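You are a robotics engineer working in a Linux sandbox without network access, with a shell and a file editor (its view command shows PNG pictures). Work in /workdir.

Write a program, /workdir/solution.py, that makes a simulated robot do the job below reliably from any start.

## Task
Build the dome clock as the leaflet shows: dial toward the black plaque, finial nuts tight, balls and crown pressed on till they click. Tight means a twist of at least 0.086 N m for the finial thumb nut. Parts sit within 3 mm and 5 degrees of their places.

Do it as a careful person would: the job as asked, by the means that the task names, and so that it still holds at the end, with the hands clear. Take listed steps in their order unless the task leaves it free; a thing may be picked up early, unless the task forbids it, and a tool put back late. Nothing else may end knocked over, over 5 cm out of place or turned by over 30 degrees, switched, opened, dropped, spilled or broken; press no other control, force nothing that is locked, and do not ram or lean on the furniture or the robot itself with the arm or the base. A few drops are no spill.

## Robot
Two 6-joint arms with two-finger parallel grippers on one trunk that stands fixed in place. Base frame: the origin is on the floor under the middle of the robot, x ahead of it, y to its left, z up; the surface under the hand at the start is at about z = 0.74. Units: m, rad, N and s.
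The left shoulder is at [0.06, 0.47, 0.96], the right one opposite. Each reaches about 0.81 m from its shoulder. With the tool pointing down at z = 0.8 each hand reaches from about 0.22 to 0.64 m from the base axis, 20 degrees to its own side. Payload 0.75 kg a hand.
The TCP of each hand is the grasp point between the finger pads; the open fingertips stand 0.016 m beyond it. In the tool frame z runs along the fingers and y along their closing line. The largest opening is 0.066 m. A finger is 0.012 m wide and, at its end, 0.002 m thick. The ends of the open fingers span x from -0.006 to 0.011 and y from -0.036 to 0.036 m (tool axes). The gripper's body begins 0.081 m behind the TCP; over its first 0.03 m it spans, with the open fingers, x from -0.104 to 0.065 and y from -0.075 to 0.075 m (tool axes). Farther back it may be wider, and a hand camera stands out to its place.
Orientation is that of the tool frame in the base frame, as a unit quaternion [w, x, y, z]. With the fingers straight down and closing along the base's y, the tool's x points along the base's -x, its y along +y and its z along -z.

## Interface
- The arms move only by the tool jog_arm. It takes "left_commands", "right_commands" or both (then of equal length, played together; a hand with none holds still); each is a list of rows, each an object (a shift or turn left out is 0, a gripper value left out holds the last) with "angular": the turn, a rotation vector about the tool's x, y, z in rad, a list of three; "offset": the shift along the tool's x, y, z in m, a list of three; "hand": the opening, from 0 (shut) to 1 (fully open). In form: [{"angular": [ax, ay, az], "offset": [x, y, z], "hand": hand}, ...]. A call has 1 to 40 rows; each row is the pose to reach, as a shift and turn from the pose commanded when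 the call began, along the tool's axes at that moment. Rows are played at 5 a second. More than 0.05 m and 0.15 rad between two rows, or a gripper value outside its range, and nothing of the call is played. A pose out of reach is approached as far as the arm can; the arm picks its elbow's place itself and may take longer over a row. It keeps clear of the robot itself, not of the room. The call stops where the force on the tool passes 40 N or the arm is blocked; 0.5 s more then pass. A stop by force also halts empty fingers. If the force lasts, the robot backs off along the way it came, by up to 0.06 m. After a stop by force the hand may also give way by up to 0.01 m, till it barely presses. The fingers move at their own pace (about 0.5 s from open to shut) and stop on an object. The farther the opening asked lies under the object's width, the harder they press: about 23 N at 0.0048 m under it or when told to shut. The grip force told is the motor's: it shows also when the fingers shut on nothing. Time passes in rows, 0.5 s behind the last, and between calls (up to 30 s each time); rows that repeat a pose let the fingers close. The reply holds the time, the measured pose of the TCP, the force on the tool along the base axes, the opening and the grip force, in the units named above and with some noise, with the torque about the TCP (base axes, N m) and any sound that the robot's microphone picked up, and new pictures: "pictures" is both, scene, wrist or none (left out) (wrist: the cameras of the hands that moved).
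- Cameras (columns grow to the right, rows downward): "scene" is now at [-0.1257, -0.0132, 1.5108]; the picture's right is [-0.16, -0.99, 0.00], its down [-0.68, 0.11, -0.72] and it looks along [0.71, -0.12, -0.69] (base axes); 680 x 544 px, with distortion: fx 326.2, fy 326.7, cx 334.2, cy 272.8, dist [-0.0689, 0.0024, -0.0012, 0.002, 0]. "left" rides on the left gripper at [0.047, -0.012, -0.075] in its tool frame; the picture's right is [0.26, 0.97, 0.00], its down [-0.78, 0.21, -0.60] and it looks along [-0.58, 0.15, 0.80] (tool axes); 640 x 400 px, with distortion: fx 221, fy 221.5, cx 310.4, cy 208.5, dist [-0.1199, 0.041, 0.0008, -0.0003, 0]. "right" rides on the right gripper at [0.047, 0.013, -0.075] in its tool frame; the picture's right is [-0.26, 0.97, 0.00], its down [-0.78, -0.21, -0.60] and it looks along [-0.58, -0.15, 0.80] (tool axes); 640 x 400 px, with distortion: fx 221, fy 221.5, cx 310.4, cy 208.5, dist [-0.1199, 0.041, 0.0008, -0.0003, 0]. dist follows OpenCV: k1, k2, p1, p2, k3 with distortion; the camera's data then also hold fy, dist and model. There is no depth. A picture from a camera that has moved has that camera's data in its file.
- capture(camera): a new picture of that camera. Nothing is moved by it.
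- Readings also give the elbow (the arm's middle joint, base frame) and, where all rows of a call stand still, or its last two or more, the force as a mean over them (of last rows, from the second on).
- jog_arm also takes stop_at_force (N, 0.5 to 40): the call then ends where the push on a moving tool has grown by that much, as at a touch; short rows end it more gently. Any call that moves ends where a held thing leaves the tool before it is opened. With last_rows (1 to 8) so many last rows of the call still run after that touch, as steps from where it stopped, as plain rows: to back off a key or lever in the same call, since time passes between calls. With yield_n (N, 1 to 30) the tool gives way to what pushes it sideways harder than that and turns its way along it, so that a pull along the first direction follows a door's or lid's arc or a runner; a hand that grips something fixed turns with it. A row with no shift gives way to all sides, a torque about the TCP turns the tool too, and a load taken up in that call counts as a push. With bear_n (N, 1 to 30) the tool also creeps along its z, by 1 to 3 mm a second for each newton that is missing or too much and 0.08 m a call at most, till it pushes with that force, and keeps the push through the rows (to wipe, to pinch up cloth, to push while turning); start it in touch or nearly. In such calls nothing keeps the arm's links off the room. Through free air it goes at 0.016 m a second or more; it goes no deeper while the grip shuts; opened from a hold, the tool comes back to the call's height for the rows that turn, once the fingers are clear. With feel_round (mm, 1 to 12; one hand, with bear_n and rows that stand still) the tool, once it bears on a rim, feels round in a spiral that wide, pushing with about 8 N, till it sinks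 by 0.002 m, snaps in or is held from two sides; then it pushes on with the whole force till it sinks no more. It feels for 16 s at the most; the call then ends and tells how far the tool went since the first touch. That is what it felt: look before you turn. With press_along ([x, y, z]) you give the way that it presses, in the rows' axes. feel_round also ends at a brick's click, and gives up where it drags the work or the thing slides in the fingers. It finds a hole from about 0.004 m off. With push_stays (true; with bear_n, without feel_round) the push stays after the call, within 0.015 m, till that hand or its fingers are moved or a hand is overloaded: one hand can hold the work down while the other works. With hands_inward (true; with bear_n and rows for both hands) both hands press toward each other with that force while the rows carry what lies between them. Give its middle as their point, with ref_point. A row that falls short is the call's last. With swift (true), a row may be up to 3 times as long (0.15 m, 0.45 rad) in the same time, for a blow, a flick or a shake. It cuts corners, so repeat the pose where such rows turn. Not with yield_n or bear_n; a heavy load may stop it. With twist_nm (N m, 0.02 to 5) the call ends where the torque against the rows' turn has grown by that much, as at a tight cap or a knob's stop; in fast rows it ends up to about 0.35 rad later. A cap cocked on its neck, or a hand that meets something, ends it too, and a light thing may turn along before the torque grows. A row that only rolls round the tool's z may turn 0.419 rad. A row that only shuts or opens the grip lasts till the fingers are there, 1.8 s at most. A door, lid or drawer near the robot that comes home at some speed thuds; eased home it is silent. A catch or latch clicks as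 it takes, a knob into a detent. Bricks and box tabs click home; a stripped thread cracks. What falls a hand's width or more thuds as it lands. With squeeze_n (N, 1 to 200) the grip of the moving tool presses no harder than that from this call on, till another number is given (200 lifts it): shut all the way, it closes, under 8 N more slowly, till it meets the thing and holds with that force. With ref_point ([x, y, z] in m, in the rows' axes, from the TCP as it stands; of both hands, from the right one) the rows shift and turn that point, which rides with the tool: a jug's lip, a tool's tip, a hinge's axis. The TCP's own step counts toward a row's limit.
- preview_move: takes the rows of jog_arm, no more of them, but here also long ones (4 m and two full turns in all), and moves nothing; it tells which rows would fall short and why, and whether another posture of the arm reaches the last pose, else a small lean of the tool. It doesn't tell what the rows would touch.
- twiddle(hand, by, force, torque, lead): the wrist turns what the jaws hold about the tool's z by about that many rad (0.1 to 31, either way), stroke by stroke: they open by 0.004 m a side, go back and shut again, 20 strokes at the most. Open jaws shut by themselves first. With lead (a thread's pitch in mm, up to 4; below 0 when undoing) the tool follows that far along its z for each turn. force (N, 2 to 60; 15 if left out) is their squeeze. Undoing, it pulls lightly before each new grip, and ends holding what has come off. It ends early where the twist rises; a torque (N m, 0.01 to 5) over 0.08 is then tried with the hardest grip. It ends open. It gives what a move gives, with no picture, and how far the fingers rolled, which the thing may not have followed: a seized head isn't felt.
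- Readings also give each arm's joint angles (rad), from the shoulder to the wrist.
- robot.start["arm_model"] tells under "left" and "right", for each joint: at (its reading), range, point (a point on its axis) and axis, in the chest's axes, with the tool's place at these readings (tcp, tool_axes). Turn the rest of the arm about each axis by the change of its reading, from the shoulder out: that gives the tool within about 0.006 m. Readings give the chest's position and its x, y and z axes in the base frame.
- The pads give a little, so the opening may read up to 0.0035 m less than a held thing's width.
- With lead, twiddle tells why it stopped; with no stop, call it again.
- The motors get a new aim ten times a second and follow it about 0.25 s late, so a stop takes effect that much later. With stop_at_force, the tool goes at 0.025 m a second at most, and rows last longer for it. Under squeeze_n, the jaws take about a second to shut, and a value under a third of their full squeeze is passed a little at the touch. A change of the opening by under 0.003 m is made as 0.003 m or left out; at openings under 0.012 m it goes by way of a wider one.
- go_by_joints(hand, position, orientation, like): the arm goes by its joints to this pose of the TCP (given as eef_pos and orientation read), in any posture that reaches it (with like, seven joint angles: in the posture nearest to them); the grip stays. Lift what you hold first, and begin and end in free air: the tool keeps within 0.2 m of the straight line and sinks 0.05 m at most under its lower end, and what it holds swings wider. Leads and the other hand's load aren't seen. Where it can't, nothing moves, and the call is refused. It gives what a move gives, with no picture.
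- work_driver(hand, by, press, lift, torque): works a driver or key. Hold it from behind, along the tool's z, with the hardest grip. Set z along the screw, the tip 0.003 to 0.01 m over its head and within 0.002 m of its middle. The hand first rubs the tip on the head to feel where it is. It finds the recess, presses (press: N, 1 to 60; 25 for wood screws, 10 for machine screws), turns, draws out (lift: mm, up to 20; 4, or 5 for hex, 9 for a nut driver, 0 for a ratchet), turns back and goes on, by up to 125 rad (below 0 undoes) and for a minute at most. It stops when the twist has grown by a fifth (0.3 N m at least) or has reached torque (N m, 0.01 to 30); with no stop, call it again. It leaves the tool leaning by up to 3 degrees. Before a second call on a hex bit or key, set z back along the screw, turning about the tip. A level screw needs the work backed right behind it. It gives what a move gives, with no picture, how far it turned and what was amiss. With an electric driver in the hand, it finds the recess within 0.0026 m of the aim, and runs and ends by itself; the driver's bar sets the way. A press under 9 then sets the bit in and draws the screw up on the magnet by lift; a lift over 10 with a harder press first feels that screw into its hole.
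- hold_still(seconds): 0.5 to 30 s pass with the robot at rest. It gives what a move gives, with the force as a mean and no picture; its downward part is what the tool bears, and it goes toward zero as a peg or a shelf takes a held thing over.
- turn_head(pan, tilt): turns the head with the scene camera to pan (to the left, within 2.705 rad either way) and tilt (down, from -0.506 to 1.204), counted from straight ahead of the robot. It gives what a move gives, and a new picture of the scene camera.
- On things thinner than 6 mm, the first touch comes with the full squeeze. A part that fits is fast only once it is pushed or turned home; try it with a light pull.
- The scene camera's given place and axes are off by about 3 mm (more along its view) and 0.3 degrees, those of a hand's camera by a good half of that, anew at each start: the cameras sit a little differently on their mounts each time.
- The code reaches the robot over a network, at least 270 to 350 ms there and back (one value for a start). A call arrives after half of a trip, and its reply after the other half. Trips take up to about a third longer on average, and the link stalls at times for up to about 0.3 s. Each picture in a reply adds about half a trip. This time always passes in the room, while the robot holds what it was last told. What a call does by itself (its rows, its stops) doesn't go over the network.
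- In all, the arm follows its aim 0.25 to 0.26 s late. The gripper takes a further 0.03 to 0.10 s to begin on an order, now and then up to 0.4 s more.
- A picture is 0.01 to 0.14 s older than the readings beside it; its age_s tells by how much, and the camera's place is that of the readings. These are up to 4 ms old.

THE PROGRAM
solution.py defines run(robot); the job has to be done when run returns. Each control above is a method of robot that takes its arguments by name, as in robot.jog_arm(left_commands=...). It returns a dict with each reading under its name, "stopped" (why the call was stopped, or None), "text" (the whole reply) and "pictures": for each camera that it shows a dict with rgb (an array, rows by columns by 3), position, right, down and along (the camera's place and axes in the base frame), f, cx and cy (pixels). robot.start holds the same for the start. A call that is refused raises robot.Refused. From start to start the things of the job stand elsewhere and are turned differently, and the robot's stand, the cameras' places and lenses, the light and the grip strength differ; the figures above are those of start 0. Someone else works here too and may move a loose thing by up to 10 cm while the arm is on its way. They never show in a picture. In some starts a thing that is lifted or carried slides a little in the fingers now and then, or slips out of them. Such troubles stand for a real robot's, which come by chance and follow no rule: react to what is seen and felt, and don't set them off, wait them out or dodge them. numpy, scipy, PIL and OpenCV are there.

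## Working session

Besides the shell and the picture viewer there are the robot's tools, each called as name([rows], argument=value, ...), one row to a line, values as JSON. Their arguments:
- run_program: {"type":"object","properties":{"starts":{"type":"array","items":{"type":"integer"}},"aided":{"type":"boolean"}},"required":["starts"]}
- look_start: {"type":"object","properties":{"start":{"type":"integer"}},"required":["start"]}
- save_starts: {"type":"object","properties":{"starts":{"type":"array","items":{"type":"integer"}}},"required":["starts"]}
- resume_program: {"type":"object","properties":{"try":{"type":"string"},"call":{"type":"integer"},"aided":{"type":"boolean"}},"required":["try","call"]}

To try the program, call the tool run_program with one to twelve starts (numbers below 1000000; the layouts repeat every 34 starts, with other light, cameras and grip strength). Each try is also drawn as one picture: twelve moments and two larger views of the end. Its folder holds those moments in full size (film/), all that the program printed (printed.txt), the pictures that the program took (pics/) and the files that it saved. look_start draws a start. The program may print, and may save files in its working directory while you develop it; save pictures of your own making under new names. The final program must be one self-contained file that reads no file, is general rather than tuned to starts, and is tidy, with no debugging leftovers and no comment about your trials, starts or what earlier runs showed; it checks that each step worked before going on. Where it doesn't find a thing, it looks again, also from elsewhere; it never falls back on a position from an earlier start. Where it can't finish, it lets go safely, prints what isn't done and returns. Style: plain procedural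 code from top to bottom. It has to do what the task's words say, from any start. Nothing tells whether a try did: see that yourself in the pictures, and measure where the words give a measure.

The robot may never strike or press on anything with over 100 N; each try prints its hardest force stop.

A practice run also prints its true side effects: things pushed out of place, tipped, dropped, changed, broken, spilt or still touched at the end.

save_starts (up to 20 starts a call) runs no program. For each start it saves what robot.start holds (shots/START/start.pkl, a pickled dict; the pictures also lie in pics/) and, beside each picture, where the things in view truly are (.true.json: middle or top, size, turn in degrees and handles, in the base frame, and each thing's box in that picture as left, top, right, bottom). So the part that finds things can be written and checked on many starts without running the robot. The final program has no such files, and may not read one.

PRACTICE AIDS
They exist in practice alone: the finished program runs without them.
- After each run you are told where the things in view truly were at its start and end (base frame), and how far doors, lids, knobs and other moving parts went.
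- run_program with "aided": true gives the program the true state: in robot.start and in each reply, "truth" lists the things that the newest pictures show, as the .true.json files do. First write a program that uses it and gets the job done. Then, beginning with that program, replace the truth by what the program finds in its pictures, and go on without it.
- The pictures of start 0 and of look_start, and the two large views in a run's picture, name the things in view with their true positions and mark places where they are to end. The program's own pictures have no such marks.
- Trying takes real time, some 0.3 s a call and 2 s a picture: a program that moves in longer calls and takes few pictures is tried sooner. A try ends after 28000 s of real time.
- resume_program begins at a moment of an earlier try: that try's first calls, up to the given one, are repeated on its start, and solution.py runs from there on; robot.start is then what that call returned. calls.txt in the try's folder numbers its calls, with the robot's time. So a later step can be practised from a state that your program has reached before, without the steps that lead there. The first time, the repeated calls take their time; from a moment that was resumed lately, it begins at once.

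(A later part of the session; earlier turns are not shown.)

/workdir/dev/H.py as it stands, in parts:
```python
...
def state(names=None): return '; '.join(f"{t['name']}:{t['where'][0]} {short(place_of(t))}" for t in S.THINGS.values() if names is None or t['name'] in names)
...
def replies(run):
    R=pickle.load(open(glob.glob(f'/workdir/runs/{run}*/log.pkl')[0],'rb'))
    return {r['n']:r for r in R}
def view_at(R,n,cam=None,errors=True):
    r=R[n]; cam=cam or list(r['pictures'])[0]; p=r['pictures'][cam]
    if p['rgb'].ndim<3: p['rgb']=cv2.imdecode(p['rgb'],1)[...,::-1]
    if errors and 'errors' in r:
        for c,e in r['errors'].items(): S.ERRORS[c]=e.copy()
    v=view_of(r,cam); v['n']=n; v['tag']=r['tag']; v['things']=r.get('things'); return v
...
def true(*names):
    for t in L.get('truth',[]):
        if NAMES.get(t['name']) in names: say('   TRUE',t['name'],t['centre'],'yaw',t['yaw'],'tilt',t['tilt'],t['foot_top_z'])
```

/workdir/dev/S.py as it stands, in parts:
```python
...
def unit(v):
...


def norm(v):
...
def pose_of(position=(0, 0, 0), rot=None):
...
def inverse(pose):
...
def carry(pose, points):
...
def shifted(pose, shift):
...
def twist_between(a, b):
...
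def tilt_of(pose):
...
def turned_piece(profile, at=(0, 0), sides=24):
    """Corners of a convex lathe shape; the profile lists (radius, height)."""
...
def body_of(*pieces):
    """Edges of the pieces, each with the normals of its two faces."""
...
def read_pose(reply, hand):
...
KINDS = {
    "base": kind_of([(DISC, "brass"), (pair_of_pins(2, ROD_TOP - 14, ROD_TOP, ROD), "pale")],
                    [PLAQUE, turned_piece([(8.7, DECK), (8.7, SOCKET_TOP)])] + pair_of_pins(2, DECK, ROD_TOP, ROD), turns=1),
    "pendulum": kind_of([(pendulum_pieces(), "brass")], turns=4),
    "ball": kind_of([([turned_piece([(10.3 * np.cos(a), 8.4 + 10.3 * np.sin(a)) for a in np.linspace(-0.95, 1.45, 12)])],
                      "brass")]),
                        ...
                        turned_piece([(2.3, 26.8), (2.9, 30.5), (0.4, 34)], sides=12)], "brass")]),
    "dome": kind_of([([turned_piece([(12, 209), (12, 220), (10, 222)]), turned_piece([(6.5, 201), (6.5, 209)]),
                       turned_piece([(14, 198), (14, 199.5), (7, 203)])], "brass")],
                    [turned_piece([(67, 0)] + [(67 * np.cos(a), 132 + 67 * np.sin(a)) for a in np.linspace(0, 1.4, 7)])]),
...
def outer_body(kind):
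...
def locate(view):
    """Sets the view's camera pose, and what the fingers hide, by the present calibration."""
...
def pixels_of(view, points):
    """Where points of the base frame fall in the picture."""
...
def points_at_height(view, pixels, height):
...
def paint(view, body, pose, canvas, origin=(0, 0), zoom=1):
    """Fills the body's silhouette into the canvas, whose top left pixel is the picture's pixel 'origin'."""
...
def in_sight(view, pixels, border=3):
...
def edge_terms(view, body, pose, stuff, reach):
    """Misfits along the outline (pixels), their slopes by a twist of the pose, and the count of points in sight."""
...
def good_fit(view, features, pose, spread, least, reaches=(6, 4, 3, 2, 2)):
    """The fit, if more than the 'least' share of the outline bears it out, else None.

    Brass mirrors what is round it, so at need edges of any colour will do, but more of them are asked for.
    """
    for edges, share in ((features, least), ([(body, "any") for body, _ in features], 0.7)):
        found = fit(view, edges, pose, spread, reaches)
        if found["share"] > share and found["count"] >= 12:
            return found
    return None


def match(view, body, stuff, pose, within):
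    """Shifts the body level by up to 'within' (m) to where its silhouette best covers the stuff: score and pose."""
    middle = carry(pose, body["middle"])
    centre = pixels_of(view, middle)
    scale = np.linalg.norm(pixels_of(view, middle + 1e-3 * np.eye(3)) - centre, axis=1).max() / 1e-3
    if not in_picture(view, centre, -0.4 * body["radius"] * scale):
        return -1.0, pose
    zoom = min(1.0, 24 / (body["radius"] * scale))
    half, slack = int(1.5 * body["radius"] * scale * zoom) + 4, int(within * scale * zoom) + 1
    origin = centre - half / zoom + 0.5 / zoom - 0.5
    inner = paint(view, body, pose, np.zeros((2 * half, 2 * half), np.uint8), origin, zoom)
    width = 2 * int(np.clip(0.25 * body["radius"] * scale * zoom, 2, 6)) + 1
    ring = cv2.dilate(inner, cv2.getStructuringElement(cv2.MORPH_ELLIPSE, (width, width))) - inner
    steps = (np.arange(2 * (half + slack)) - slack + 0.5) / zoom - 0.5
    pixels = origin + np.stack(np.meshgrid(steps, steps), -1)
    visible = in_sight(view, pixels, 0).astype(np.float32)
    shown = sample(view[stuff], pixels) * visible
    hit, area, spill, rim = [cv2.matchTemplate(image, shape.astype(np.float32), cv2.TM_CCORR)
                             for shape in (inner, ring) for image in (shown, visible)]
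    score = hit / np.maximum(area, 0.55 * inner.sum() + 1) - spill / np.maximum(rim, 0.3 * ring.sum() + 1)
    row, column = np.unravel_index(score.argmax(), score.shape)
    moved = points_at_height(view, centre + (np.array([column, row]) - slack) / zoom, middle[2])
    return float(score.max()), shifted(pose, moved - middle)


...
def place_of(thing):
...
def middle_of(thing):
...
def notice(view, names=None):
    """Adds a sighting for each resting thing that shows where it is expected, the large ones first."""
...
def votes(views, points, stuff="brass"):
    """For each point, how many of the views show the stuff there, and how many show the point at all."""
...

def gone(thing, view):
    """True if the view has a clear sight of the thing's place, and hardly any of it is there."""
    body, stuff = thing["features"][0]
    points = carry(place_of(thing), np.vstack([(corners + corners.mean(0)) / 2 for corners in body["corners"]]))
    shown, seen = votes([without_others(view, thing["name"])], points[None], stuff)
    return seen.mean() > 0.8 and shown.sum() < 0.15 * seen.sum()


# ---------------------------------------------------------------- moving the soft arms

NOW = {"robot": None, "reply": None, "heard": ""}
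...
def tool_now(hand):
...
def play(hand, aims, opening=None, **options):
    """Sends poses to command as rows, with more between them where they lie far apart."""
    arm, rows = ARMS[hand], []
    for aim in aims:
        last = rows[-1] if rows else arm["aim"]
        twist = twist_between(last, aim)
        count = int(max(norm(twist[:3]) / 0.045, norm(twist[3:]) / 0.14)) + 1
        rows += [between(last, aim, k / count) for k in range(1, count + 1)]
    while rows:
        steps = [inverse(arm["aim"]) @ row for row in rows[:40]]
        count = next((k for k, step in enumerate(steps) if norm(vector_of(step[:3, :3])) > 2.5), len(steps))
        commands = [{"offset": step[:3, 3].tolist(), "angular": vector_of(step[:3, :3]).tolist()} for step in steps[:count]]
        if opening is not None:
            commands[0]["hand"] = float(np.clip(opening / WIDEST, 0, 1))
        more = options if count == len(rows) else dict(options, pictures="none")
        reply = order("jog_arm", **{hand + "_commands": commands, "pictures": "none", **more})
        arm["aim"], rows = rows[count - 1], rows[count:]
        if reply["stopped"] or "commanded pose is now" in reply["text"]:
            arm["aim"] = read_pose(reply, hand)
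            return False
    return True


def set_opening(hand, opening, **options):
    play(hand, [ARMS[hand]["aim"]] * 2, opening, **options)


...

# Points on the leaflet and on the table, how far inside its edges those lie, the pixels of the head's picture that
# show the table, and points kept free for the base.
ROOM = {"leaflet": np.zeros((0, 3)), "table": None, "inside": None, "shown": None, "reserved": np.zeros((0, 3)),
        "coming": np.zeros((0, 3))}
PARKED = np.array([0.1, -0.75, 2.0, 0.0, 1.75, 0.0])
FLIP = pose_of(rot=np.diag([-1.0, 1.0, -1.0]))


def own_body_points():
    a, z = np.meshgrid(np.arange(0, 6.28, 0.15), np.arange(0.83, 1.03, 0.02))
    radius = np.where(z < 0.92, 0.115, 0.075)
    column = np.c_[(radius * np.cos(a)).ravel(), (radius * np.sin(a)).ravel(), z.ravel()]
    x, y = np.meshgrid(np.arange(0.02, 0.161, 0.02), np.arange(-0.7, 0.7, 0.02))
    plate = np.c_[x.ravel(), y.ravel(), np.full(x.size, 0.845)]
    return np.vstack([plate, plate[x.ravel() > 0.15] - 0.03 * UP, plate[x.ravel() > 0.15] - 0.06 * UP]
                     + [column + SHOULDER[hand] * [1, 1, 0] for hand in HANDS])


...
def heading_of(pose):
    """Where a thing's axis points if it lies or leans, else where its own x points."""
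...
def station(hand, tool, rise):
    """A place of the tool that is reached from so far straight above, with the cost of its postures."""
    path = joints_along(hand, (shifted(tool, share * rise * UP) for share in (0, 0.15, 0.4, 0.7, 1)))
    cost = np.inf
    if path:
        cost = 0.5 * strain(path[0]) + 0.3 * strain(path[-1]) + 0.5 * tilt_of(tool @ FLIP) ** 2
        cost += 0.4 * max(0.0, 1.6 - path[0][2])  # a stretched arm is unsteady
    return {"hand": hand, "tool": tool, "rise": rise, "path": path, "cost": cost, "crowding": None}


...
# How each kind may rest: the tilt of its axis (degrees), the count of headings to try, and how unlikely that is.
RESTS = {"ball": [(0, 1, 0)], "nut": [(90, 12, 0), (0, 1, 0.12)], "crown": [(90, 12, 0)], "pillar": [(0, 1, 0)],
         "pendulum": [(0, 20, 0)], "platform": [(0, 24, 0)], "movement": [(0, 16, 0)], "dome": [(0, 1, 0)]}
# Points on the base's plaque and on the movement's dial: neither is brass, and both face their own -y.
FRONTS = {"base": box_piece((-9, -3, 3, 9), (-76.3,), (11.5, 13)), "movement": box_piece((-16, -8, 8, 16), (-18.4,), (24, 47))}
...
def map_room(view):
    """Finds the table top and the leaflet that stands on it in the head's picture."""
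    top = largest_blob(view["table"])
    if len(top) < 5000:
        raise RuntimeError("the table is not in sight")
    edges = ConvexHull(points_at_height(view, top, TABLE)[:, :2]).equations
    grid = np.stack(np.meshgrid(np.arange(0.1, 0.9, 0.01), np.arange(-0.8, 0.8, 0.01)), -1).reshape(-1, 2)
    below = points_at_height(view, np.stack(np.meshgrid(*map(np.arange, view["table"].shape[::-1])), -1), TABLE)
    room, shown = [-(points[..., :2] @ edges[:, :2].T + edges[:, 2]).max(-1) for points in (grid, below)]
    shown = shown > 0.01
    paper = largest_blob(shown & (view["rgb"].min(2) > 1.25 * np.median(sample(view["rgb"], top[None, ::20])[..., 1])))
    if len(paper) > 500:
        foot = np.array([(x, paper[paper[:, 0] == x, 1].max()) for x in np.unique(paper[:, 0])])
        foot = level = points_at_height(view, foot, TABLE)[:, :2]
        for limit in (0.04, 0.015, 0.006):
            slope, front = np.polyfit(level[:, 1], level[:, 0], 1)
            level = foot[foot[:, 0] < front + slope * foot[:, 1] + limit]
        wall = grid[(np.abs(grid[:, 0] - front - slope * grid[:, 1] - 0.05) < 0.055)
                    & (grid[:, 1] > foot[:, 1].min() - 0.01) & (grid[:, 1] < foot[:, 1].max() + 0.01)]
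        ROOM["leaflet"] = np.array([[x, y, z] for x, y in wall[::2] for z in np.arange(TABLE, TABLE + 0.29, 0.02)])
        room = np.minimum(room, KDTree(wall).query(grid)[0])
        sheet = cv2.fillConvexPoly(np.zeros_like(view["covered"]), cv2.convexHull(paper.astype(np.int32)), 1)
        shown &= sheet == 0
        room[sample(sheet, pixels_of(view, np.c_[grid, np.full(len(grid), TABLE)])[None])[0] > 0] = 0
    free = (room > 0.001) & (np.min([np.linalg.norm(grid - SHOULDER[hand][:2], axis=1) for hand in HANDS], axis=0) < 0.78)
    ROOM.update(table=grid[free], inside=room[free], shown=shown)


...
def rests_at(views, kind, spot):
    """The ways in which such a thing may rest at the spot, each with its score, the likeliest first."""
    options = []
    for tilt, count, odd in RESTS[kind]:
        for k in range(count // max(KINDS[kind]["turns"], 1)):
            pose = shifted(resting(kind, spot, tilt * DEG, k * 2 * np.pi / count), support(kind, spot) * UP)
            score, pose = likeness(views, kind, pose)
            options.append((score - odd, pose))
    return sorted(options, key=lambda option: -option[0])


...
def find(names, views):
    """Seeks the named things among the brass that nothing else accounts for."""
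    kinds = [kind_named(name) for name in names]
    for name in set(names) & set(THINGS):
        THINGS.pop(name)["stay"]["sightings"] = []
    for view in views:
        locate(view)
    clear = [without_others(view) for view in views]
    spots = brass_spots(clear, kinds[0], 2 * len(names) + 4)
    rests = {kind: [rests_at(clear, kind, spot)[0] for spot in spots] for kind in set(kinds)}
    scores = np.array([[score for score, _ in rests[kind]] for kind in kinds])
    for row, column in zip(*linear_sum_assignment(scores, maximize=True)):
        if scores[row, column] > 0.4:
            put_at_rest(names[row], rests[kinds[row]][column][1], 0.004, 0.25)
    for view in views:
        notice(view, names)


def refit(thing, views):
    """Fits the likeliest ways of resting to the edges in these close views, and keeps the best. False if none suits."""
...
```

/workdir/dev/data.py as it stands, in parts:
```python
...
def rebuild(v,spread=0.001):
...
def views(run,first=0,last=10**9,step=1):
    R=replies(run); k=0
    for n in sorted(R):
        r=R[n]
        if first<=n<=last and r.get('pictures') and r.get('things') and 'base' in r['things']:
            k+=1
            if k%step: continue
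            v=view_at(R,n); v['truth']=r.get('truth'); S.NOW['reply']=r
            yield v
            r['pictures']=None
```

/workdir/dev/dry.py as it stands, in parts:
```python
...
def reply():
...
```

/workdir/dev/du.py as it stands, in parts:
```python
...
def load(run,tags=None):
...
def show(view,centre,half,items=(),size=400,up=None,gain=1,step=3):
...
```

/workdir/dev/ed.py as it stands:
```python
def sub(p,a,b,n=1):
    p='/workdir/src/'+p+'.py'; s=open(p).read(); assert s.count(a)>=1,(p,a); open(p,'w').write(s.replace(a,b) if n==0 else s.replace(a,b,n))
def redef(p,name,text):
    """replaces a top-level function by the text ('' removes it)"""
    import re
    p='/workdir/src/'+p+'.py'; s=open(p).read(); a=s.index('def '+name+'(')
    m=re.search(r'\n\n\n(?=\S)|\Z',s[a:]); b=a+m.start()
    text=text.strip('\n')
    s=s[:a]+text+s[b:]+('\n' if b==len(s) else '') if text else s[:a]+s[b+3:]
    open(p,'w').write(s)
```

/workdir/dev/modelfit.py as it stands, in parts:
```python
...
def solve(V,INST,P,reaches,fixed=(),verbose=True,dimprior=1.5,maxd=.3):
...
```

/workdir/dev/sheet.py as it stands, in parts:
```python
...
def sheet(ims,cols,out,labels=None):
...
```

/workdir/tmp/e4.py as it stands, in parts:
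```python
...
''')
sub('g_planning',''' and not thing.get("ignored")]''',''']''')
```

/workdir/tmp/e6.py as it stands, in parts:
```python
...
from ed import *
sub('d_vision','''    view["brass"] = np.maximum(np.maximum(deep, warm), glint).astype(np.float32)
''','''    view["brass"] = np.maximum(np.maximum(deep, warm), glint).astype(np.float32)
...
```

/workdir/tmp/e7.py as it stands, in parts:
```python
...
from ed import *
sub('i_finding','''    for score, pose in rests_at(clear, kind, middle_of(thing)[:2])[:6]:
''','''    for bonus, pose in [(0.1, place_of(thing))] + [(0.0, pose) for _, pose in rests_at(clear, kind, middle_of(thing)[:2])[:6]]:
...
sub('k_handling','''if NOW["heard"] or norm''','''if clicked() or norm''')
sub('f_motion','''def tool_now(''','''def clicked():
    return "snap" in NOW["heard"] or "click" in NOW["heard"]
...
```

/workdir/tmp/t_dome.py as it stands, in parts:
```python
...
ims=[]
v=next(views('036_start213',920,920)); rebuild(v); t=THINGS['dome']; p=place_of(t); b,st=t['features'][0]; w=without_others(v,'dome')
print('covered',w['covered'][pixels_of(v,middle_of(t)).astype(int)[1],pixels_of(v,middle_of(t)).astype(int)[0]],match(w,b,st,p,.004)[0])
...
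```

View /workdir/tmp/v.png

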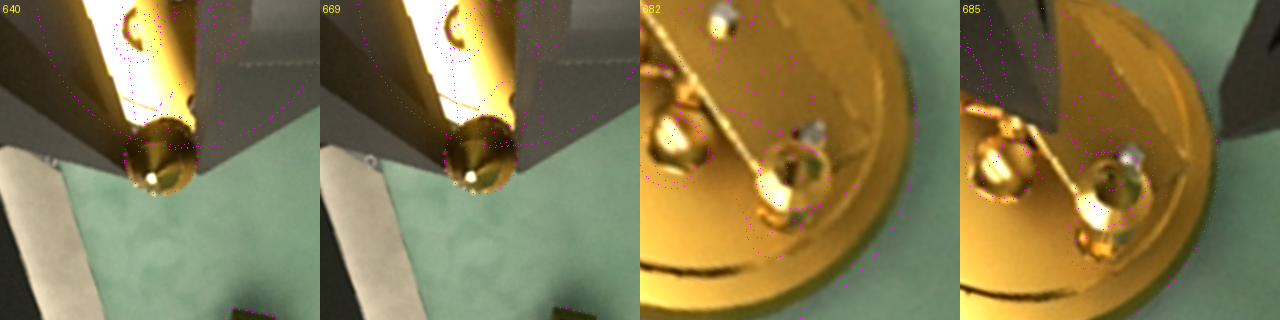

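```bash
cd /workdir; grep -ah "out of reach" runs/03[3-6]*/log.txt | sed 's/.*out of reach/oor/' | sed 's/[0-9.]\+/N/g' | sort | uniq -c | sort -rn | head; grep -a "out of reach" runs/03[3-6]*/log.txt | grep -v stretched | cut -c1-330 | head -8; grep -ah "\['" runs/03[3-6]*/log.txt | grep -v "out of reach" | sed "s/.*\['/['/" | sed 's/[0-9.]\+/N/g' | sort | uniq -c | sort -rn | head -20 | cut -c1-250; python dev/lg.py 036_start216 1000 1200 | grep -n "dome" | head -5 | cut -c1-200; for r in 210 213 215 216; do grep -a -n "take dome\|seat_part dome" runs/036_start$r/log.txt | head -2; python dev/lg.py 036_start$r 0 9999 s | grep -a "dome" | cut -c1-120| tail -4; done
```

```text
     21 oor, approached as far as the arm can: row N (row N: the arm would meet the robot's body; short by N m and N rad)"]
      3 oor, approached as far as the arm can: row N (row N: the arm is stretched; short by N m and N rad)']
runs/036_start212/log.txt:  91  192.0/249 jog_ar2 R [227.1 -92.5 789.1] F[-1.0, -1.7, 1.4] T[-0.04, 0.06, -0.02] w28.1 g0.0   ["right hand out of reach, approached as far as the arm can: row 1 (row 1: the arm would meet the robot's body; short by 0.017 m and 0.0 rad)"]
runs/036_start212/log.txt:  92  193.1/249 jog_ar3 R [227.1 -92.4 789.1] F[-1.7, -1.0, 1.8] T[-0.02, 0.03, -0.03] w28.1 g0.1   ["right hand out of reach, approached as far as the arm can: row 1 (row 1: the arm would meet the robot's body; short by 0.005 m and 0.0 rad)"]
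runs/036_start212/log.txt:  93  194.2/250 jog_ar3 R [227.2 -92.4 789.2] F[-1.1, -1.7, 2.0] T[-0.05, 0.0, -0.01] w28.1 g0.0   ["right hand out of reach, approached as far as the arm can: row 1 (row 1: the arm would meet the robot's body; short by 0.003 m and 0.0 rad)"]
runs/036_start212/log.txt:  94  195.3/250 jog_ar2 R [227.3 -92.3 789.2] F[-1.1, -1.3, 2.0] T[0.01, 0.01, -0.01] w28.1 g0.2   ["right hand out of reach, approached as far as the arm can: row 1 (row 1: the arm would meet the robot's body; short by 0.006 m and 0.0 rad)"]
runs/036_start212/log.txt: 112  233.0/280 jog_ar2 R [227.6 -93.9 788.5] F[-0.9, -2.1, 2.4] T[-0.04, 0.04, 0.05] w28.1 g0.0   ["right hand out of reach, approached as far as the arm can: row 1 (row 1: the arm would meet the robot's body; short by 0.016 m and 0.0 rad)"]
runs/036_start212/log.txt: 113  234.1/280 jog_ar3 R [227.7 -93.8 788.5] F[-1.4, -2.7, 2.2] T[0.01, 0.04, 0.02] w28.1 g0.0   ["right hand out of reach, approached as far as the arm can: row 1 (row 1: the arm would meet the robot's body; short by 0.004 m and 0.0 rad)"]
runs/036_start212/log.txt: 114  235.2/281 jog_ar3 R [227.7 -93.6 788.5] F[-0.8, -2.2, 2.1] T[0.01, 0.03, 0.0] w28.1 g0.0   ["right hand out of reach, approached as far as the arm can: row 1 (row 1: the arm would meet the robot's body; short by 0.003 m and 0.0 rad)"]
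runs/036_start212/log.txt: 115  236.4/282 jog_ar2 R [227.8 -93.5 788.5] F[-1.0, -1.4, 2.0] T[0.01, 0.04, 0.03] w28.1 g0.0   ["right hand out of reach, approached as far as the arm can: row 1 (row 1: the arm would meet the robot's body; short by 0.005 m and 0.0 rad)"]
     46 ['heard: snap']
      2 ['stopped in row N (right hand): the torque grew by the amount asked; the commanded pose is now the measured one']
      1 ['stopped in row N (right hand): the held thing left the tool; the commanded pose is now the measured one']
      1 ['stopped in row N (left hand): the torque grew by the amount asked; the commanded pose is now the measured one']
      1 ['stopped in row N (left hand): the held thing left the tool; the commanded pose is now the measured one']
      1 ['heard: thud, thud']
30:## the dome
31:> seat_part dome base [24] 0.0850 0.2050
37:> take dome <r c0.8 lean40 lean40>
39:1030 j1 R [ 640.1 -267.9 1049. ] F[-0.3, -0.3, 1.6] w65.7 pic < notice dome
42:1033 j1 R [ 638.2 -262.9 997.3] F[0.2, -0.8, 0.6] w36.5 pic < notice dome
1719:> seat_part dome base [24] 0.0850 0.2050
1726:> take dome <r c0.9 lean40 lean40>
36 < find dome:l [ 502.9 -295.8 739.7]y-0.0t0.0
1052 ## the dome
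1052 > seat_part dome base [24] 0.0850 0.2050
1056 > take dome <r c0.9 lean40 lean40>
1514:> seat_part dome base [24] 0.0850 0.2050
1520:> take dome <r c0.4 lean30 lean30>
1140 < find dome:l [ -813. -1106.5 -234.2]y0.0t0.0
1140 > seat_part dome base [24] 0.0850 0.2050
1140 !! 1140 At the dome: the dome is not to be found.
1140 FAILED at the dome
1604:> seat_part dome base [24] 0.0850 0.2050
1610:> take dome <r c0.8 lean40 lean40>
38 < find dome:l [ 624.3 -227.7 739.9]y0.0t0.0
963 ## the dome
963 > seat_part dome base [24] 0.0850 0.2050
966 > take dome <r c0.8 lean40 lean40>
1686:> seat_part dome base [24] 0.0850 0.2050
1693:> take dome <r c0.8 lean40 lean40>
1277 !! 1277 At the dome: the right arm has no clear way.
1279 !! 1279 At the dome: a straight move leaves the reach of the right arm.
1280 !! 1280 At the dome: a straight move leaves the reach of the right arm.
1280 FAILED at the dome
```

```bash
cd /workdir; cat > tmp/t2.py <<'E'
import sys; sys.path.insert(0,'/workdir/dev')
from H import *
ims=[];lab=[]
for run,a,b in (('036_start216',1028,1045),('036_start215',964,985),('036_start213',936,960),('036_start210',1054,1070)):
    k=0
    for v in views(run,a,b):
        if 'dome' not in v['things'] or v['camera']=='scene': continue
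        kind,w,p=v['things']['dome']; c=carry(p,[0,0,0.21])
        if norm(c-v['pose'][:3,3])>0.2 or k>3: continue
        k+=1
        ims.append(show(v,c,0.03,[(KINDS['dome']['features'][0][0],p)],300,up=None if abs(unit(c-v['pose'][:3,3])[2])<.9 else -v['tool'][:3,0],gain=1.2,step=6)); lab.append(f"{run[-3:]} {v['n']} {w}")
sheet(ims,4,'/workdir/tmp/v.png',lab)
E
python tmp/t2.py; python - <<'E'
import json,glob
for f in sorted(glob.glob('/workdir/shots/[0-3]/pics/*scene.true.json')):
    d=json.load(open(f)); d=d if isinstance(d,list) else d.get('things',d)
    for t in d:
        if 'dome' in t['name']: print(t)
E
```

```text
{'name': 'glass dome', 'centre': [0.626, -0.333, 0.851], 'size': [0.134, 0.134, 0.222], 'yaw': -145.0, 'tilt': 0, 'foot_top_z': [0.74, 0.962], 'box': [373, 230, 420, 288]}
{'name': 'glass dome', 'centre': [0.541, -0.409, 0.851], 'size': [0.134, 0.134, 0.222], 'yaw': 131.0, 'tilt': 0, 'foot_top_z': [0.74, 0.962], 'box': [437, 144, 508, 234]}
{'name': 'glass dome', 'centre': [0.638, -0.314, 0.851], 'size': [0.134, 0.134, 0.222], 'yaw': 58.0, 'tilt': 0, 'foot_top_z': [0.74, 0.962], 'box': [424, 242, 475, 316]}
{'name': 'glass dome', 'centre': [0.422, -0.354, 0.851], 'size': [0.134, 0.134, 0.222], 'yaw': -18.0, 'tilt': 0, 'foot_top_z': [0.74, 0.962], 'box': [456, 167, 533, 251]}Traceback (most recent call last):
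  File "/workdir/tmp/t2.py", line 6, in <module>
    for v in views(run,a,b):
             ^^^^^
NameError: name 'views' is not defined
```

```bash
cd /workdir; sed -i 's/^from H import \*/from data import */' tmp/t2.py; python tmp/t2.py && echo ok
```

```text
ok
```

View /workdir/tmp/v.png

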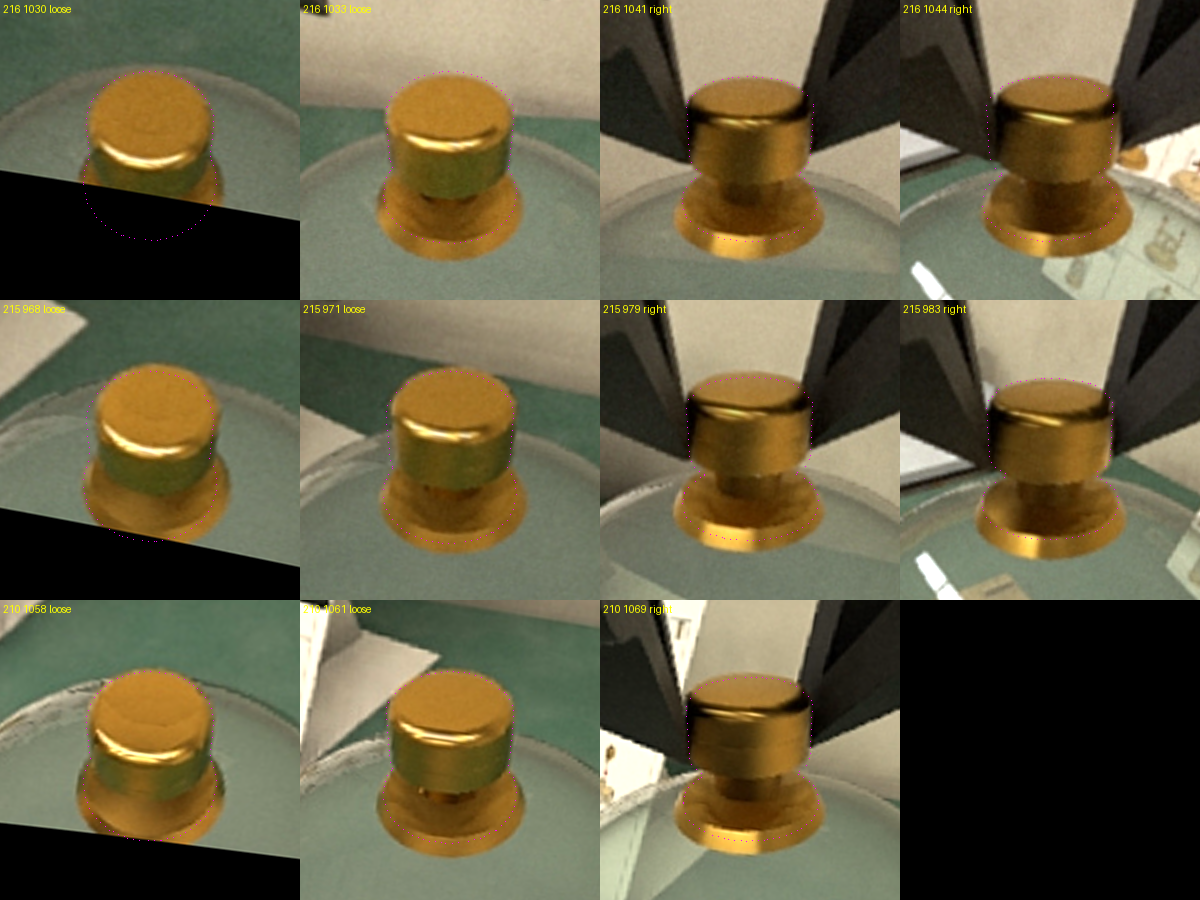

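```bash
cd /workdir; cat > tmp/t3.py <<'E'
import sys; sys.path.insert(0,'/workdir/dev')
from data import *
from scipy.optimize import minimize
V=[]
for run,a,b in (('036_start216',30,45),('036_start216',1028,1045),('036_start215',30,45),('036_start215',964,985),('036_start210',1054,1070),('036_start210',30,45)):
    for v in views(run,a,b):
        if 'dome' not in v['things'] or v['camera']=='scene': continue
        kind,w,p=v['things']['dome']; c=carry(p,[0,0,0.21])
        if norm(c-v['pose'][:3,3])>0.2 or not in_sight(v,pixels_of(v,c)): continue
        V.append((v,p,w))
print(len(V))
def body(x):
    r1,b,z1,rn,r2,z2,r3,z3=x
    return body_of(turned_piece([(r1,z1),(r1,222-b),(r1-b,222)]),turned_piece([(rn,201),(rn,z1)]),turned_piece([(r2,z2),(r3,z3)]))
top=pose_of([0,0,.21])
def ev(x,verbose=False):
    B=body(x); B['ends']=B['ends']-[0,0,.21]; B['corners']=[c-[0,0,.21] for c in B['corners']]; B['middle']=B['middle']-[0,0,.21]
    tot=0
    for v,p,w in V:
        f=fit(v,[(B,'brass')],p@top,np.array([.002,.002,.0007 if w=='loose' else .0015]+[.003 if w=='loose' else .03]*2+[.002]),(6,4,3,2))
        m,_,n,_=edge_terms(v,B,f['pose'],'brass',3)
        tot+=(1/(1+(m/.7)**2)).sum()/max(n,1)
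        if verbose: print(v['n'],w,round(f['share'],2),np.round(twist_between(p@top,f['pose'])*[1e3,1e3,1e3,57,57,57],1))
    return tot/len(V)
x=np.array([12,1.5,209,6.5,15.5,196.5,12.5,200.]); best=ev(x); print(best)
for step in (1,.5,.25):
    imp=True
    while imp:
        imp=False
        for i in range(8):
            for s in (step,-step):
                y=x.copy(); y[i]+=s
                if y[1]<=0.2: continue
                e=ev(y)
                if e>best+.002: best,x,imp=e,y,True; break
    print(step,x,best,flush=True)
ev(x,True)
E
timeout 560 python tmp/t3.py
```

```text
15
0.6311610475707213
1 [ 12.    2.5 208.    7.5  15.5 195.5  13.5 200. ] 0.6705046648367401
0.5 [ 12.    2.5 208.    7.5  15.5 195.5  13.5 200. ] 0.6705046648367401
0.25 [ 12.     2.5  208.     7.5   15.75 195.75  13.5  199.75] 0.6832814974270531
36 loose 0.83 [ 1.8 -2.3  0.2  0.   0.  -0. ]
1030 loose 0.81 [ 0.3  0.   0.  -0.  -0.  -0. ]
1033 loose 0.89 [-1.   0.   0.3 -0.   0.   0. ]
1041 right 0.85 [-0.7  0.   0.3  0.2  0.2  0. ]
1044 right 0.91 [ 0.3 -1.9  1.   0.6 -1.2  0. ]
38 loose 0.76 [ 5.7  0.4  0.6 -0.  -0.  -0. ]
968 loose 0.78 [ 1.8 -0.7  0.3 -0.  -0.  -0. ]
971 loose 0.65 [ 1.  -0.4  0.3 -0.  -0.   0. ]
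979 right 0.8 [-0.2  0.2  1.4  0.9 -0.8  0. ]
983 right 0.88 [-0.4 -0.7  0.   0.9 -0.7  0. ]
985 right 0.82 [-1.3 -1.6  0.4  1.3 -0.9 -0. ]
1058 loose 0.87 [ 0.2 -0.1  0.1  0.   0.   0. ]
1061 loose 0.78 [-0.2 -0.3  0.5 -0.  -0.   0. ]
1069 right 0.87 [-0.8  0.2  1.1  0.7 -0.7 -0. ]
36 loose 0.94 [ 0.2  0.   0.  -0.  -0.  -0. ]
```

```bash
cd /workdir; cat > dev/st.py <<'E'
"""st.py runprefix..: attempts per seating, and mishaps"""
import sys,glob,re,collections
D=collections.defaultdict(list)
for pre in sys.argv[1:]:
  for f in sorted(glob.glob(f'/workdir/runs/{pre}*/log.txt')):
    cur=None
    for l in open(f,errors='ignore'):
        if l.startswith('> seat_part'): cur=l.split()[2]; k=0
        if l.startswith('< let_down') and cur:
            k+=1
            if 'True' in l: D[cur].append(k); cur=None
        if l.startswith('!!') and "doesn't go on" in l and cur: D[cur].append(-k); cur=None
for k,v in D.items(): print(k,dict(sorted(collections.Counter(v).items())))
E
python dev/st.py 035 036; python dev/lg.py 036_start216 1044 1075 | cut -c1-200; python dev/tr.py 036_start216 dome | sed -n 1,8p
```

```text
pendulum {1: 12}
ball {-15: 1, 1: 38, 2: 1, 4: 1, 10: 1, 15: 1}
pillar {1: 18}
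platform {-15: 5, 1: 7, 3: 1}
nut {1: 11, 2: 2, 6: 1, 7: 1}
movement {1: 3, 2: 1, 6: 1}
crown {1: 5}
dome {-15: 1, 1: 3}
1044 j1 R [ 353. 4.7 1182.4] F[-3.7, -4.8, -6.9] w23.1 pic < notice board < measure_held True [146.4 0.2 170.1]y-160.3t138.5
1045 j4 R [ 359.2 -0. 1133. ] F[3.4, 6.6, -1.2] w22.5
1046 j1 R [ 359.2 -0.1 1133. ] F[3.3, 6.5, -1.6] w22.5 pic < notice board < measure_held False [146.4 0.2 170.1]y-160.3t138.5
1047 j4 R [ 358.8 0.8 1093.9] F[3.3, 5.0, -2.2] w22.5
1048 j1 R [ 358.7 0.7 1094. ] F[4.2, 5.1, -2.4] w22.5 pic < notice board < measure_held False [146.4 0.2 170.1]y-160.3t138.5
> let_down right [358.6 1.1 985.1]y-120.5t138.5 0.0850 0.0000
1049 j6 R [ 357.3 1. 1079.7] F[0.6, 0.1, -1.8] w22.5
1050 j2 R [ 357.3 0.9 1074.9] F[0.0, 0.4, -1.3] w22.5
1051 j2 R [ 358. 1.8 1072.6] F[-0.3, 1.0, 0.8] w22.5 < lower True miss [ 0.1 -1.7 -87.5]
1052 j2 R [ 357.2 1.1 1063.6] F[-0.4, 0.4, -1.8] w22.5
1053 j2 R [ 357.4 1.3 1060.3] F[0.5, 0.4, -2.2] w22.5
1054 j2 R [ 356.9 0.7 1055.9] F[-0.4, 0.8, -3.4] w22.5
1055 j4 R [ 356.9 0.7 1044.7] F[0.1, 0.4, -2.1] w22.5
1056 j4 R [ 356.4 -0.1 1029. ] F[0.0, 0.4, -1.4] w22.5
1057 j4 R [ 357.3 1.4 1013.3] F[1.0, 0.3, -2.6] w22.5
1058 j4 R [356.5 0.3 999.5] F[0.4, 0.2, -1.6] w22.5
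1059 j4 R [357.7 2.2 989. ] F[1.0, 0.6, 3.6] w22.8 < lower False miss [-2.3 -4.8 -4.1]
1060 j3 R [358.2 0.6 988.5] F[-0.5, 1.3, 4.9] w22.8 < let_down False miss [-1.4 -1.7 -3.5] short 0.0 q3 1.63
1061 j13 R [ 358. -0.5 1098.9] F[-2.7, -5.8, -5.6] w22.8
1062 j2 R [ 356.5 2.9 1094. ] F[-2.0, -3.5, -5.4] w22.8
1063 j1 R [ 356.5 3. 1094.1] F[-2.2, -4.7, -4.6] w22.8 pic < notice board < measure_held False [146.4 0.2 170.1]y-160.3t138.5
> let_down right [358.6 1.1 985.1]y-120.5t138.5 0.0850 0.0000
1064 j3 R [ 355.7 6.3 1086.5] F[-0.1, 0.3, -1.7] w22.8 < lower False miss [ 1.9 -6.6 -101.4]
1065 j4 R [ 355.6 6.1 1071.3] F[0.5, 1.1, -1.6] w22.8 < lower False miss [ 2.1 -6.8 -86.2]
1066 j3 R [ 354.7 3.5 1060.6] F[-0.5, 0.7, -2.2] w22.8
1067 j3 R [ 354.4 2.5 1049.6] F[0.1, 1.0, -1.9] w22.8
1068 j3 R [ 354.5 1.8 1037.6] F[0.4, 0.9, -2.3] w22.8
1069 j3 R [ 354.6 1.6 1026.3] F[0.0, -0.7, -1.7] w22.8
1070 j3 R [ 354.7 1.2 1015.3] F[0.0, 0.4, -1.3] w22.8
1071 j3 R [ 354.6 0.6 1003.9] F[0.1, 0.8, -1.6] w22.8
1072 j3 R [355.4 1.4 996.6] F[-0.7, -0.2, 2.0] w22.8
1073 j3 R [356.2 1.4 989.2] F[1.3, 0.1, 0.5] w22.8
1074 j3 R [358.2 1.6 988.8] F[0.5, 1.0, 6.1] w22.8 < let_down False miss [ 1.5 -1.3 -3.7] short 0.0 q3 1.62
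1075 j13 R [ 358.7 1.1 1102.6] F[-3.0, -4.7, -6.3] w22.8
0 [0.633, -0.269, 0.851] tilt 0 yaw -78.0
1041 [0.63, -0.27, 0.922] tilt 1 yaw -78.0
1044 [0.35, 0.004, 1.069] tilt 1 yaw -33.0
1046 [0.356, -0.002, 1.015] tilt 1 yaw -36.0
1048 [0.358, 0.002, 0.977] tilt 3 yaw -36.0
1063 [0.354, 0.001, 0.976] tilt 1 yaw -36.0
1077 [0.355, 0.0, 0.978] tilt 1 yaw -37.0
1092 [0.356, 0.001, 0.98] tilt 1 yaw -37.0
```

```bash
cd /workdir; cp -r src tmp/src_036; cat > tmp/e1.py <<'E'
import sys; sys.path.insert(0,'/workdir/dev')
from ed import *
sub('c_parts','''[turned_piece([(12, 209), (12, 220), (10, 222)]), turned_piece([(6.5, 201), (6.5, 209)]),
                       turned_piece([(14, 198), (14, 199.5), (7, 203)])]''','''[turned_piece([(12, 208), (12, 219.7), (9.7, 222)]), turned_piece([(7.2, 199.8), (7.2, 208)]),
                       turned_piece([(15.7, 195.8), (13.5, 199.8)])]''')
sub('d_vision','''    scale = np.linalg.norm(pixels_of(view, middle + 1e-3 * np.eye(3)) - centre, axis=1).max() / 1e-3
''','''    slope = (pixels_of(view, middle + 1e-3 * np.eye(3)) - centre) / 1e-3
    scale = np.linalg.norm(slope, axis=1).max()
''')
sub('d_vision','''    moved = points_at_height(view, centre + (np.array([column, row]) - slack) / zoom, middle[2])
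    return float(score.max()), shifted(pose, moved - middle)''','''    shift = np.linalg.solve(slope[:2] @ slope[:2].T + (0.1 * scale) ** 2 * np.eye(2),
                            slope[:2] @ (np.array([column, row]) - slack) / zoom)
    return float(score.max()), shifted(pose, [*shift, 0])''')
sub('d_vision','''in features], 0.7)):''','''in features], 0.67)):''')
redef('e_world','without_others','''
def without_others(view, name=None, glass=False):
    """The view with the other brass things counted as covered; for a part on the base, only what the hands hold.

    With 'glass', the dome's glass and the leaflet cover what is behind them too.
    """
    others, watched = np.zeros_like(view["covered"]), name in THINGS and THINGS[name]["where"] == "watched"
    bodies = [(ROOM["stand"], np.eye(4))] if glass and ROOM["stand"] else []
    for thing in THINGS.values():
        if thing["name"] != name and thing["kind"] not in FIXTURES and (thing["where"] in HANDS or not watched):
            pose = view["tool"] @ thing["in_hand"] if thing["where"] == view["camera"] else place_of(thing)
            bodies.append((KINDS[thing["kind"]]["solid"] if glass else outer_body(thing["kind"]), pose))
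    for body, pose in bodies:
        middle = carry(inverse(view["pose"]) @ pose, body["middle"])
        if middle[2] > 0.3 * norm(middle):
            paint(view, body, pose, others)
    return dict(view, covered=view["covered"] | cv2.dilate(others, np.ones((5, 5), np.uint8)))
''')
redef('e_world','gone','''
def gone(thing, view):
    """True if the view has a clear, sharp sight of the thing's place, and hardly any of it is there."""
    body, stuff = thing["features"][0]
    points = carry(place_of(thing), np.vstack([(corners + corners.mean(0)) / 2 for corners in body["corners"]]))
    if norm(middle_of(thing) - view["pose"][:3, 3]) > (1.3 if view["camera"] == "scene" else 0.3):
        return False
    shown, seen = votes([without_others(view, thing["name"], glass=True)], points[None], stuff)
    return seen.mean() > 0.8 and shown.sum() < 0.15 * seen.sum()
''')
sub('g_planning','''# Points on the leaflet and on the table, how far inside its edges those lie, the pixels of the head's picture that
# show the table, and points kept free for the base.
ROOM = {"leaflet": np.zeros((0, 3)), "table": None, "inside": None, "shown": None, "reserved": np.zeros((0, 3)),
        "coming": np.zeros((0, 3))}
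''','''ROOM = {
    "table": None,  # spots on the table within reach
    "inside": None,  # how far inside the table's edges they lie
    "shown": None,  # the pixels of the head's picture that show the table
    "leaflet": np.zeros((0, 3)),  # points on and round the leaflet
    "stand": None,  # the leaflet as a body
    "reserved": np.zeros((0, 3)),  # points where nothing is to be set down
    "coming": np.zeros((0, 3)),  # points that the clock is going to take up
    "barred": [],  # hands and tool poses at which the robot's own body was in the way
}
''')
sub('g_planning','''    x, y = np.meshgrid(np.arange(0.02, 0.161, 0.02), np.arange(-0.7, 0.7, 0.02))
    plate = np.c_[x.ravel(), y.ravel(), np.full(x.size, 0.845)]
''','''    x, y = np.meshgrid(np.arange(0.03, 0.171, 0.02), np.arange(-0.7, 0.7, 0.02))
    plate = np.c_[x.ravel(), y.ravel(), np.full(x.size, 0.855)]
''')
sub('g_planning','plate[x.ravel() > 0.15] - 0.03 * UP, plate[x.ravel() > 0.15] - 0.06 * UP]','plate[x.ravel() > 0.16] - 0.03 * UP, plate[x.ravel() > 0.16] - 0.06 * UP]')
sub('f_motion','''            arm["aim"] = read_pose(reply, hand)
            return False
    return True
''','''            arm["aim"] = read_pose(reply, hand)
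            return False
        if "robot's body" in reply["text"]:
            arm["aim"] = read_pose(reply, hand)
            ROOM["barred"].append((hand, tool_now(hand)))
            raise RuntimeError("the robot's body is in the way of the %s arm" % hand)
    return True
''')
sub('h_grips','''    cost = np.inf
    if path:
''','''    cost = np.inf
    if path and not any(hand == other and gap(tool, barred) < 0.03 and norm(twist_between(tool, barred)[3:]) < 0.4
                        for other, barred in ROOM["barred"]):
''')
sub('i_finding','''        room = np.minimum(room, KDTree(wall).query(grid)[0])
''','''        ROOM["stand"] = body_of(ROOM["leaflet"])
        room = np.minimum(room, KDTree(wall).query(grid)[0])
''')
sub('i_finding','''RESTS = {"ball": [(0, 1, 0)], "nut": [(90, 12, 0), (0, 1, 0.12)], "crown": [(90, 12, 0)], "pillar": [(0, 1, 0)],
         "pendulum": [(0, 20, 0)], "platform": [(0, 24, 0)], "movement": [(0, 16, 0)], "dome": [(0, 1, 0)]}''',
'''RESTS = {"ball": [(0, 1, 0)], "nut": [(90, 12, 0), (0, 1, 0.12)], "crown": [(90, 12, 0)],
         "pillar": [(0, 1, 0), (90, 12, 0.1)], "pendulum": [(0, 20, 0), (35, 12, 0.06), (111, 12, 0.1)],
         "platform": [(0, 24, 0)], "movement": [(0, 16, 0)], "dome": [(0, 1, 0)]}''')
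sub('i_finding','''        for k in range(count // max(KINDS[kind]["turns"], 1)):''','''        for k in range(count if tilt else count // max(KINDS[kind]["turns"], 1)):''')
sub('i_finding','''    clear = [without_others(view) for view in views]
    spots =''','''    clear = [without_others(view, glass=True) for view in views]
    spots =''')
E
python tmp/e1.py; python dev/tr.py 036_start219 pendulum | head -5; python dev/lg.py 036_start219 60 200 s | cut -c1-150 | head -40; ls tmp/t_*.py; sed -n 1,30p tmp/t_held.py
```

```text
0 [0.298, 0.448, 0.772] tilt 0 yaw -157.0
125 [0.319, 0.497, 0.768] tilt 35 yaw -166.0
66 > set_down nut 1 <l c0.0 lean0 lean0>
79 < refit True [238.2 135. 748. ]y7.2t90.0
79 > drag <r c0.4 lean15>
100 > settle_base 0.6981
111 < find_rods base:l [298.6 -9.2 740.1]y88.2t0.1
111 > check_front base
113 < front_evidence -0.63
118 < front_evidence -1.40
118 < check_front base:l [298.7 -9.1 740.2]y-91.8t0.1
118 CHECKPOINT 1 118 | base:l 
118 ## the pendulum
118 > seat_part pendulum base [4] 0.0115 0.1000
120 > take pendulum <l c0.2 lean15 lean15>
125 !! 125 At the pendulum: the pendulum is not where it was.
125 > stand_back
129 > take_stock
131 > search [1]
131 < find pendulum:l [319.4 500.5 740. ]y31.9t0.0
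134 < find pendulum:l [323.9 500.8 740. ]y17.9t0.0
134 > seat_part pendulum base [4] 0.0115 0.1000
136 > take pendulum <l c0.2 lean15 lean15>
138 < refit True [324.2 499.7 739.9]y21.6t0.0
141 < refit False [324.2 499.7 739.9]y21.6t0.0
147 !! 147 At the pendulum: the fingers didn't shut on the pendulum.
147 > stand_back
151 > take_stock
153 > search [1]
153 < find pendulum:l [318.8 499.9 740. ]y31.8t0.0
156 < find pendulum:l [324.9 501.7 740. ]y19.0t0.0
156 > seat_part pendulum base [4] 0.0115 0.1000
158 > take pendulum <l c0.2 lean15 lean15>
160 < refit False [324.8 501.6 740. ]y19.0t0.0
161 !! 161 At the pendulum: the pendulum is not where it was.
161 > stand_back
163 > take_stock
165 > search [1]
165 < find pendulum:l [319.2 500.6 740. ]y32.7t0.0
168 < find pendulum:l [324.2 500.7 740. ]y19.7t0.0
168 > seat_part pendulum base [4] 0.0115 0.1000
170 > take pendulum <l c0.2 lean15 lean15>
tmp/t_ball.py
tmp/t_dome.py
tmp/t_front.py
tmp/t_gate.py
tmp/t_gate2.py
tmp/t_held.py
tmp/t_mv.py
tmp/t_plq.py
tmp/t_refit.py
import sys; sys.path.insert(0,'/workdir/dev')
from data import *
ims=[]
for run,n in (('036_start214',174),('036_start214',178),('036_start214',182),('036_start211',276)):
    v=next(views(run,n,n)); name=[k for k,x in v['things'].items() if x[1] in HANDS][0]; p=v['things'][name][2]; b=outer_body('ball'); tool=v['tool']
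    axes=np.kron(np.eye(2),tool[:3,:3])
    print(run,n,end=' ')
    for sh in (.001,.003):
      for st in ('brass','any'):
        f=fit(v,[(b,st)],p,axes@np.diag(np.array([sh,.0005,sh,.001,.002,.001])**2)@axes.T); print('| %s %.2f %d'%(st,f['share'],f['count']),(inverse(tool)@f['pose'])[:3,3]*1e3,end=' ')
    print(); ims.append(overlay(v,[(b,f['pose'],'any')],size=320,edges=True,gain=1.5))
sheet(ims,4,'/workdir/tmp/v.png',['']*4)
```

```bash
cd /workdir; cat > tmp/t4.py <<'E'
import sys,time; sys.path.insert(0,'/workdir/dev')
from data import *
R=replies('036_start219')
v0=view_at(R,[n for n in sorted(R) if R[n].get('pictures') and 'scene' in R[n]['pictures'] and n>0][0]); map_room(v0)
vs=list(views('036_start219',130,142))
print([v['n'] for v in vs])
rebuild(vs[1]); 
for k in (1,2):
    t=time.time(); find(['pendulum'],vs[:k]); print(k,state(['pendulum']),time.time()-t)
for v in vs[2:]:
    t=time.time(); print(v['n'],'pendulum' in notice(v),refit(THINGS['pendulum'],[v]),state(['pendulum']),time.time()-t)
    p=place_of(THINGS['pendulum']); print(' heading',heading_of(p)/DEG, middle_of(THINGS['pendulum']))
ims=[show(v,middle_of(THINGS['pendulum']),0.05,[(outer_body('pendulum'),place_of(THINGS['pendulum']))],300,gain=1.3,step=4) for v in vs]
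sheet(ims,4,'/workdir/tmp/v.png',[v['n'] for v in vs])
for run in ('036_start210','036_start215','036_start216'):
  for v in views(run,60,600):
    if v['camera']=='scene': continue
    for name,(k,w,p) in v['things'].items():
        if k in('pillar','pendulum') and w=='loose' and norm(carry(inverse(v['tool'])@p,[0,0,.055]))<0.1:
            rebuild(v); t=time.time(); s=name in notice(v); r=refit(THINGS[name],[v]); print(run,v['n'],name,s,r,np.round(twist_between(p,place_of(THINGS[name]))*[1e3,1e3,1e3,57,57,57],1),'%.1fs'%(time.time()-t))
E
python tmp/t4.py
```

```text
[131, 134, 136, 138, 141]
1 pendulum:l [320.  500.1 740. ]y33.2t0.0 0.38019442558288574
2  0.3816220760345459Traceback (most recent call last):
  File "/workdir/tmp/t4.py", line 11, in <module>
    t=time.time(); print(v['n'],'pendulum' in notice(v),refit(THINGS['pendulum'],[v]),state(['pendulum']),time.time()-t)
                                                              ~~~~~~^^^^^^^^^^^^
KeyError: 'pendulum'
```

```bash
cd /workdir; cat > tmp/t4b.py <<'E'
import sys,time; sys.path.insert(0,'/workdir/dev')
from data import *
R=replies('036_start219')
v0=view_at(R,[n for n in sorted(R) if R[n].get('pictures') and 'scene' in R[n]['pictures'] and n>0][0]); map_room(v0)
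vs=list(views('036_start219',130,142))
rebuild(vs[1]); del THINGS['pendulum']
ims=[]
for v in vs[:4]:
    locate(v); c=without_others(v,glass=True)
    o=rests_at([c],'pendulum',np.array([.321,.5]))
    print(v['n'],c['covered'].mean(),[(round(s,2),round(tilt_of(p)/DEG),round(heading_of(p)/DEG)) for s,p in o[:6]])
    ims.append(show(v,np.array([.321,.5,.77]),0.05,[(outer_body('pendulum'),o[0][1])],300,gain=1.3,step=4))
    ims.append(show(dict(v,rgb=np.dstack([c['covered']*200,v['brass']*200,v['brass']*0]).astype(np.float32)),np.array([.321,.5,.77]),0.05,[],300))
sheet(ims,4,'/workdir/tmp/v.png',[v['n'] for v in vs for _ in (0,1)])
E
python tmp/t4b.py
```

```text
131 0.06923659169550173 [(np.float64(0.49), 0, 36), (np.float64(0.49), 0, 18), (np.float64(0.45), 111, 0), (np.float64(0.42), 35, -60), (np.float64(0.42), 35, 180), (np.float64(0.39), 35, -150)]
134 0.3903828125 [(np.float64(0.6), 35, 90), (np.float64(0.53), 0, 18), (np.float64(0.52), 35, -60), (np.float64(0.47), 35, 180), (np.float64(0.43), 111, -120), (np.float64(0.39), 111, 30)]
136 0.54825 [(0.0, 0, 0), (0.0, 0, 18), (0.0, 0, 36), (0.0, 0, 54), (0.0, 0, 72), (-0.06, 35, 0)]
138 0.36112890625 [(np.float64(0.67), 35, -60), (np.float64(0.65), 0, 18), (np.float64(0.47), 0, 36), (np.float64(0.41), 35, 30), (np.float64(0.4), 35, 180), (np.float64(0.35), 35, -150)]
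```

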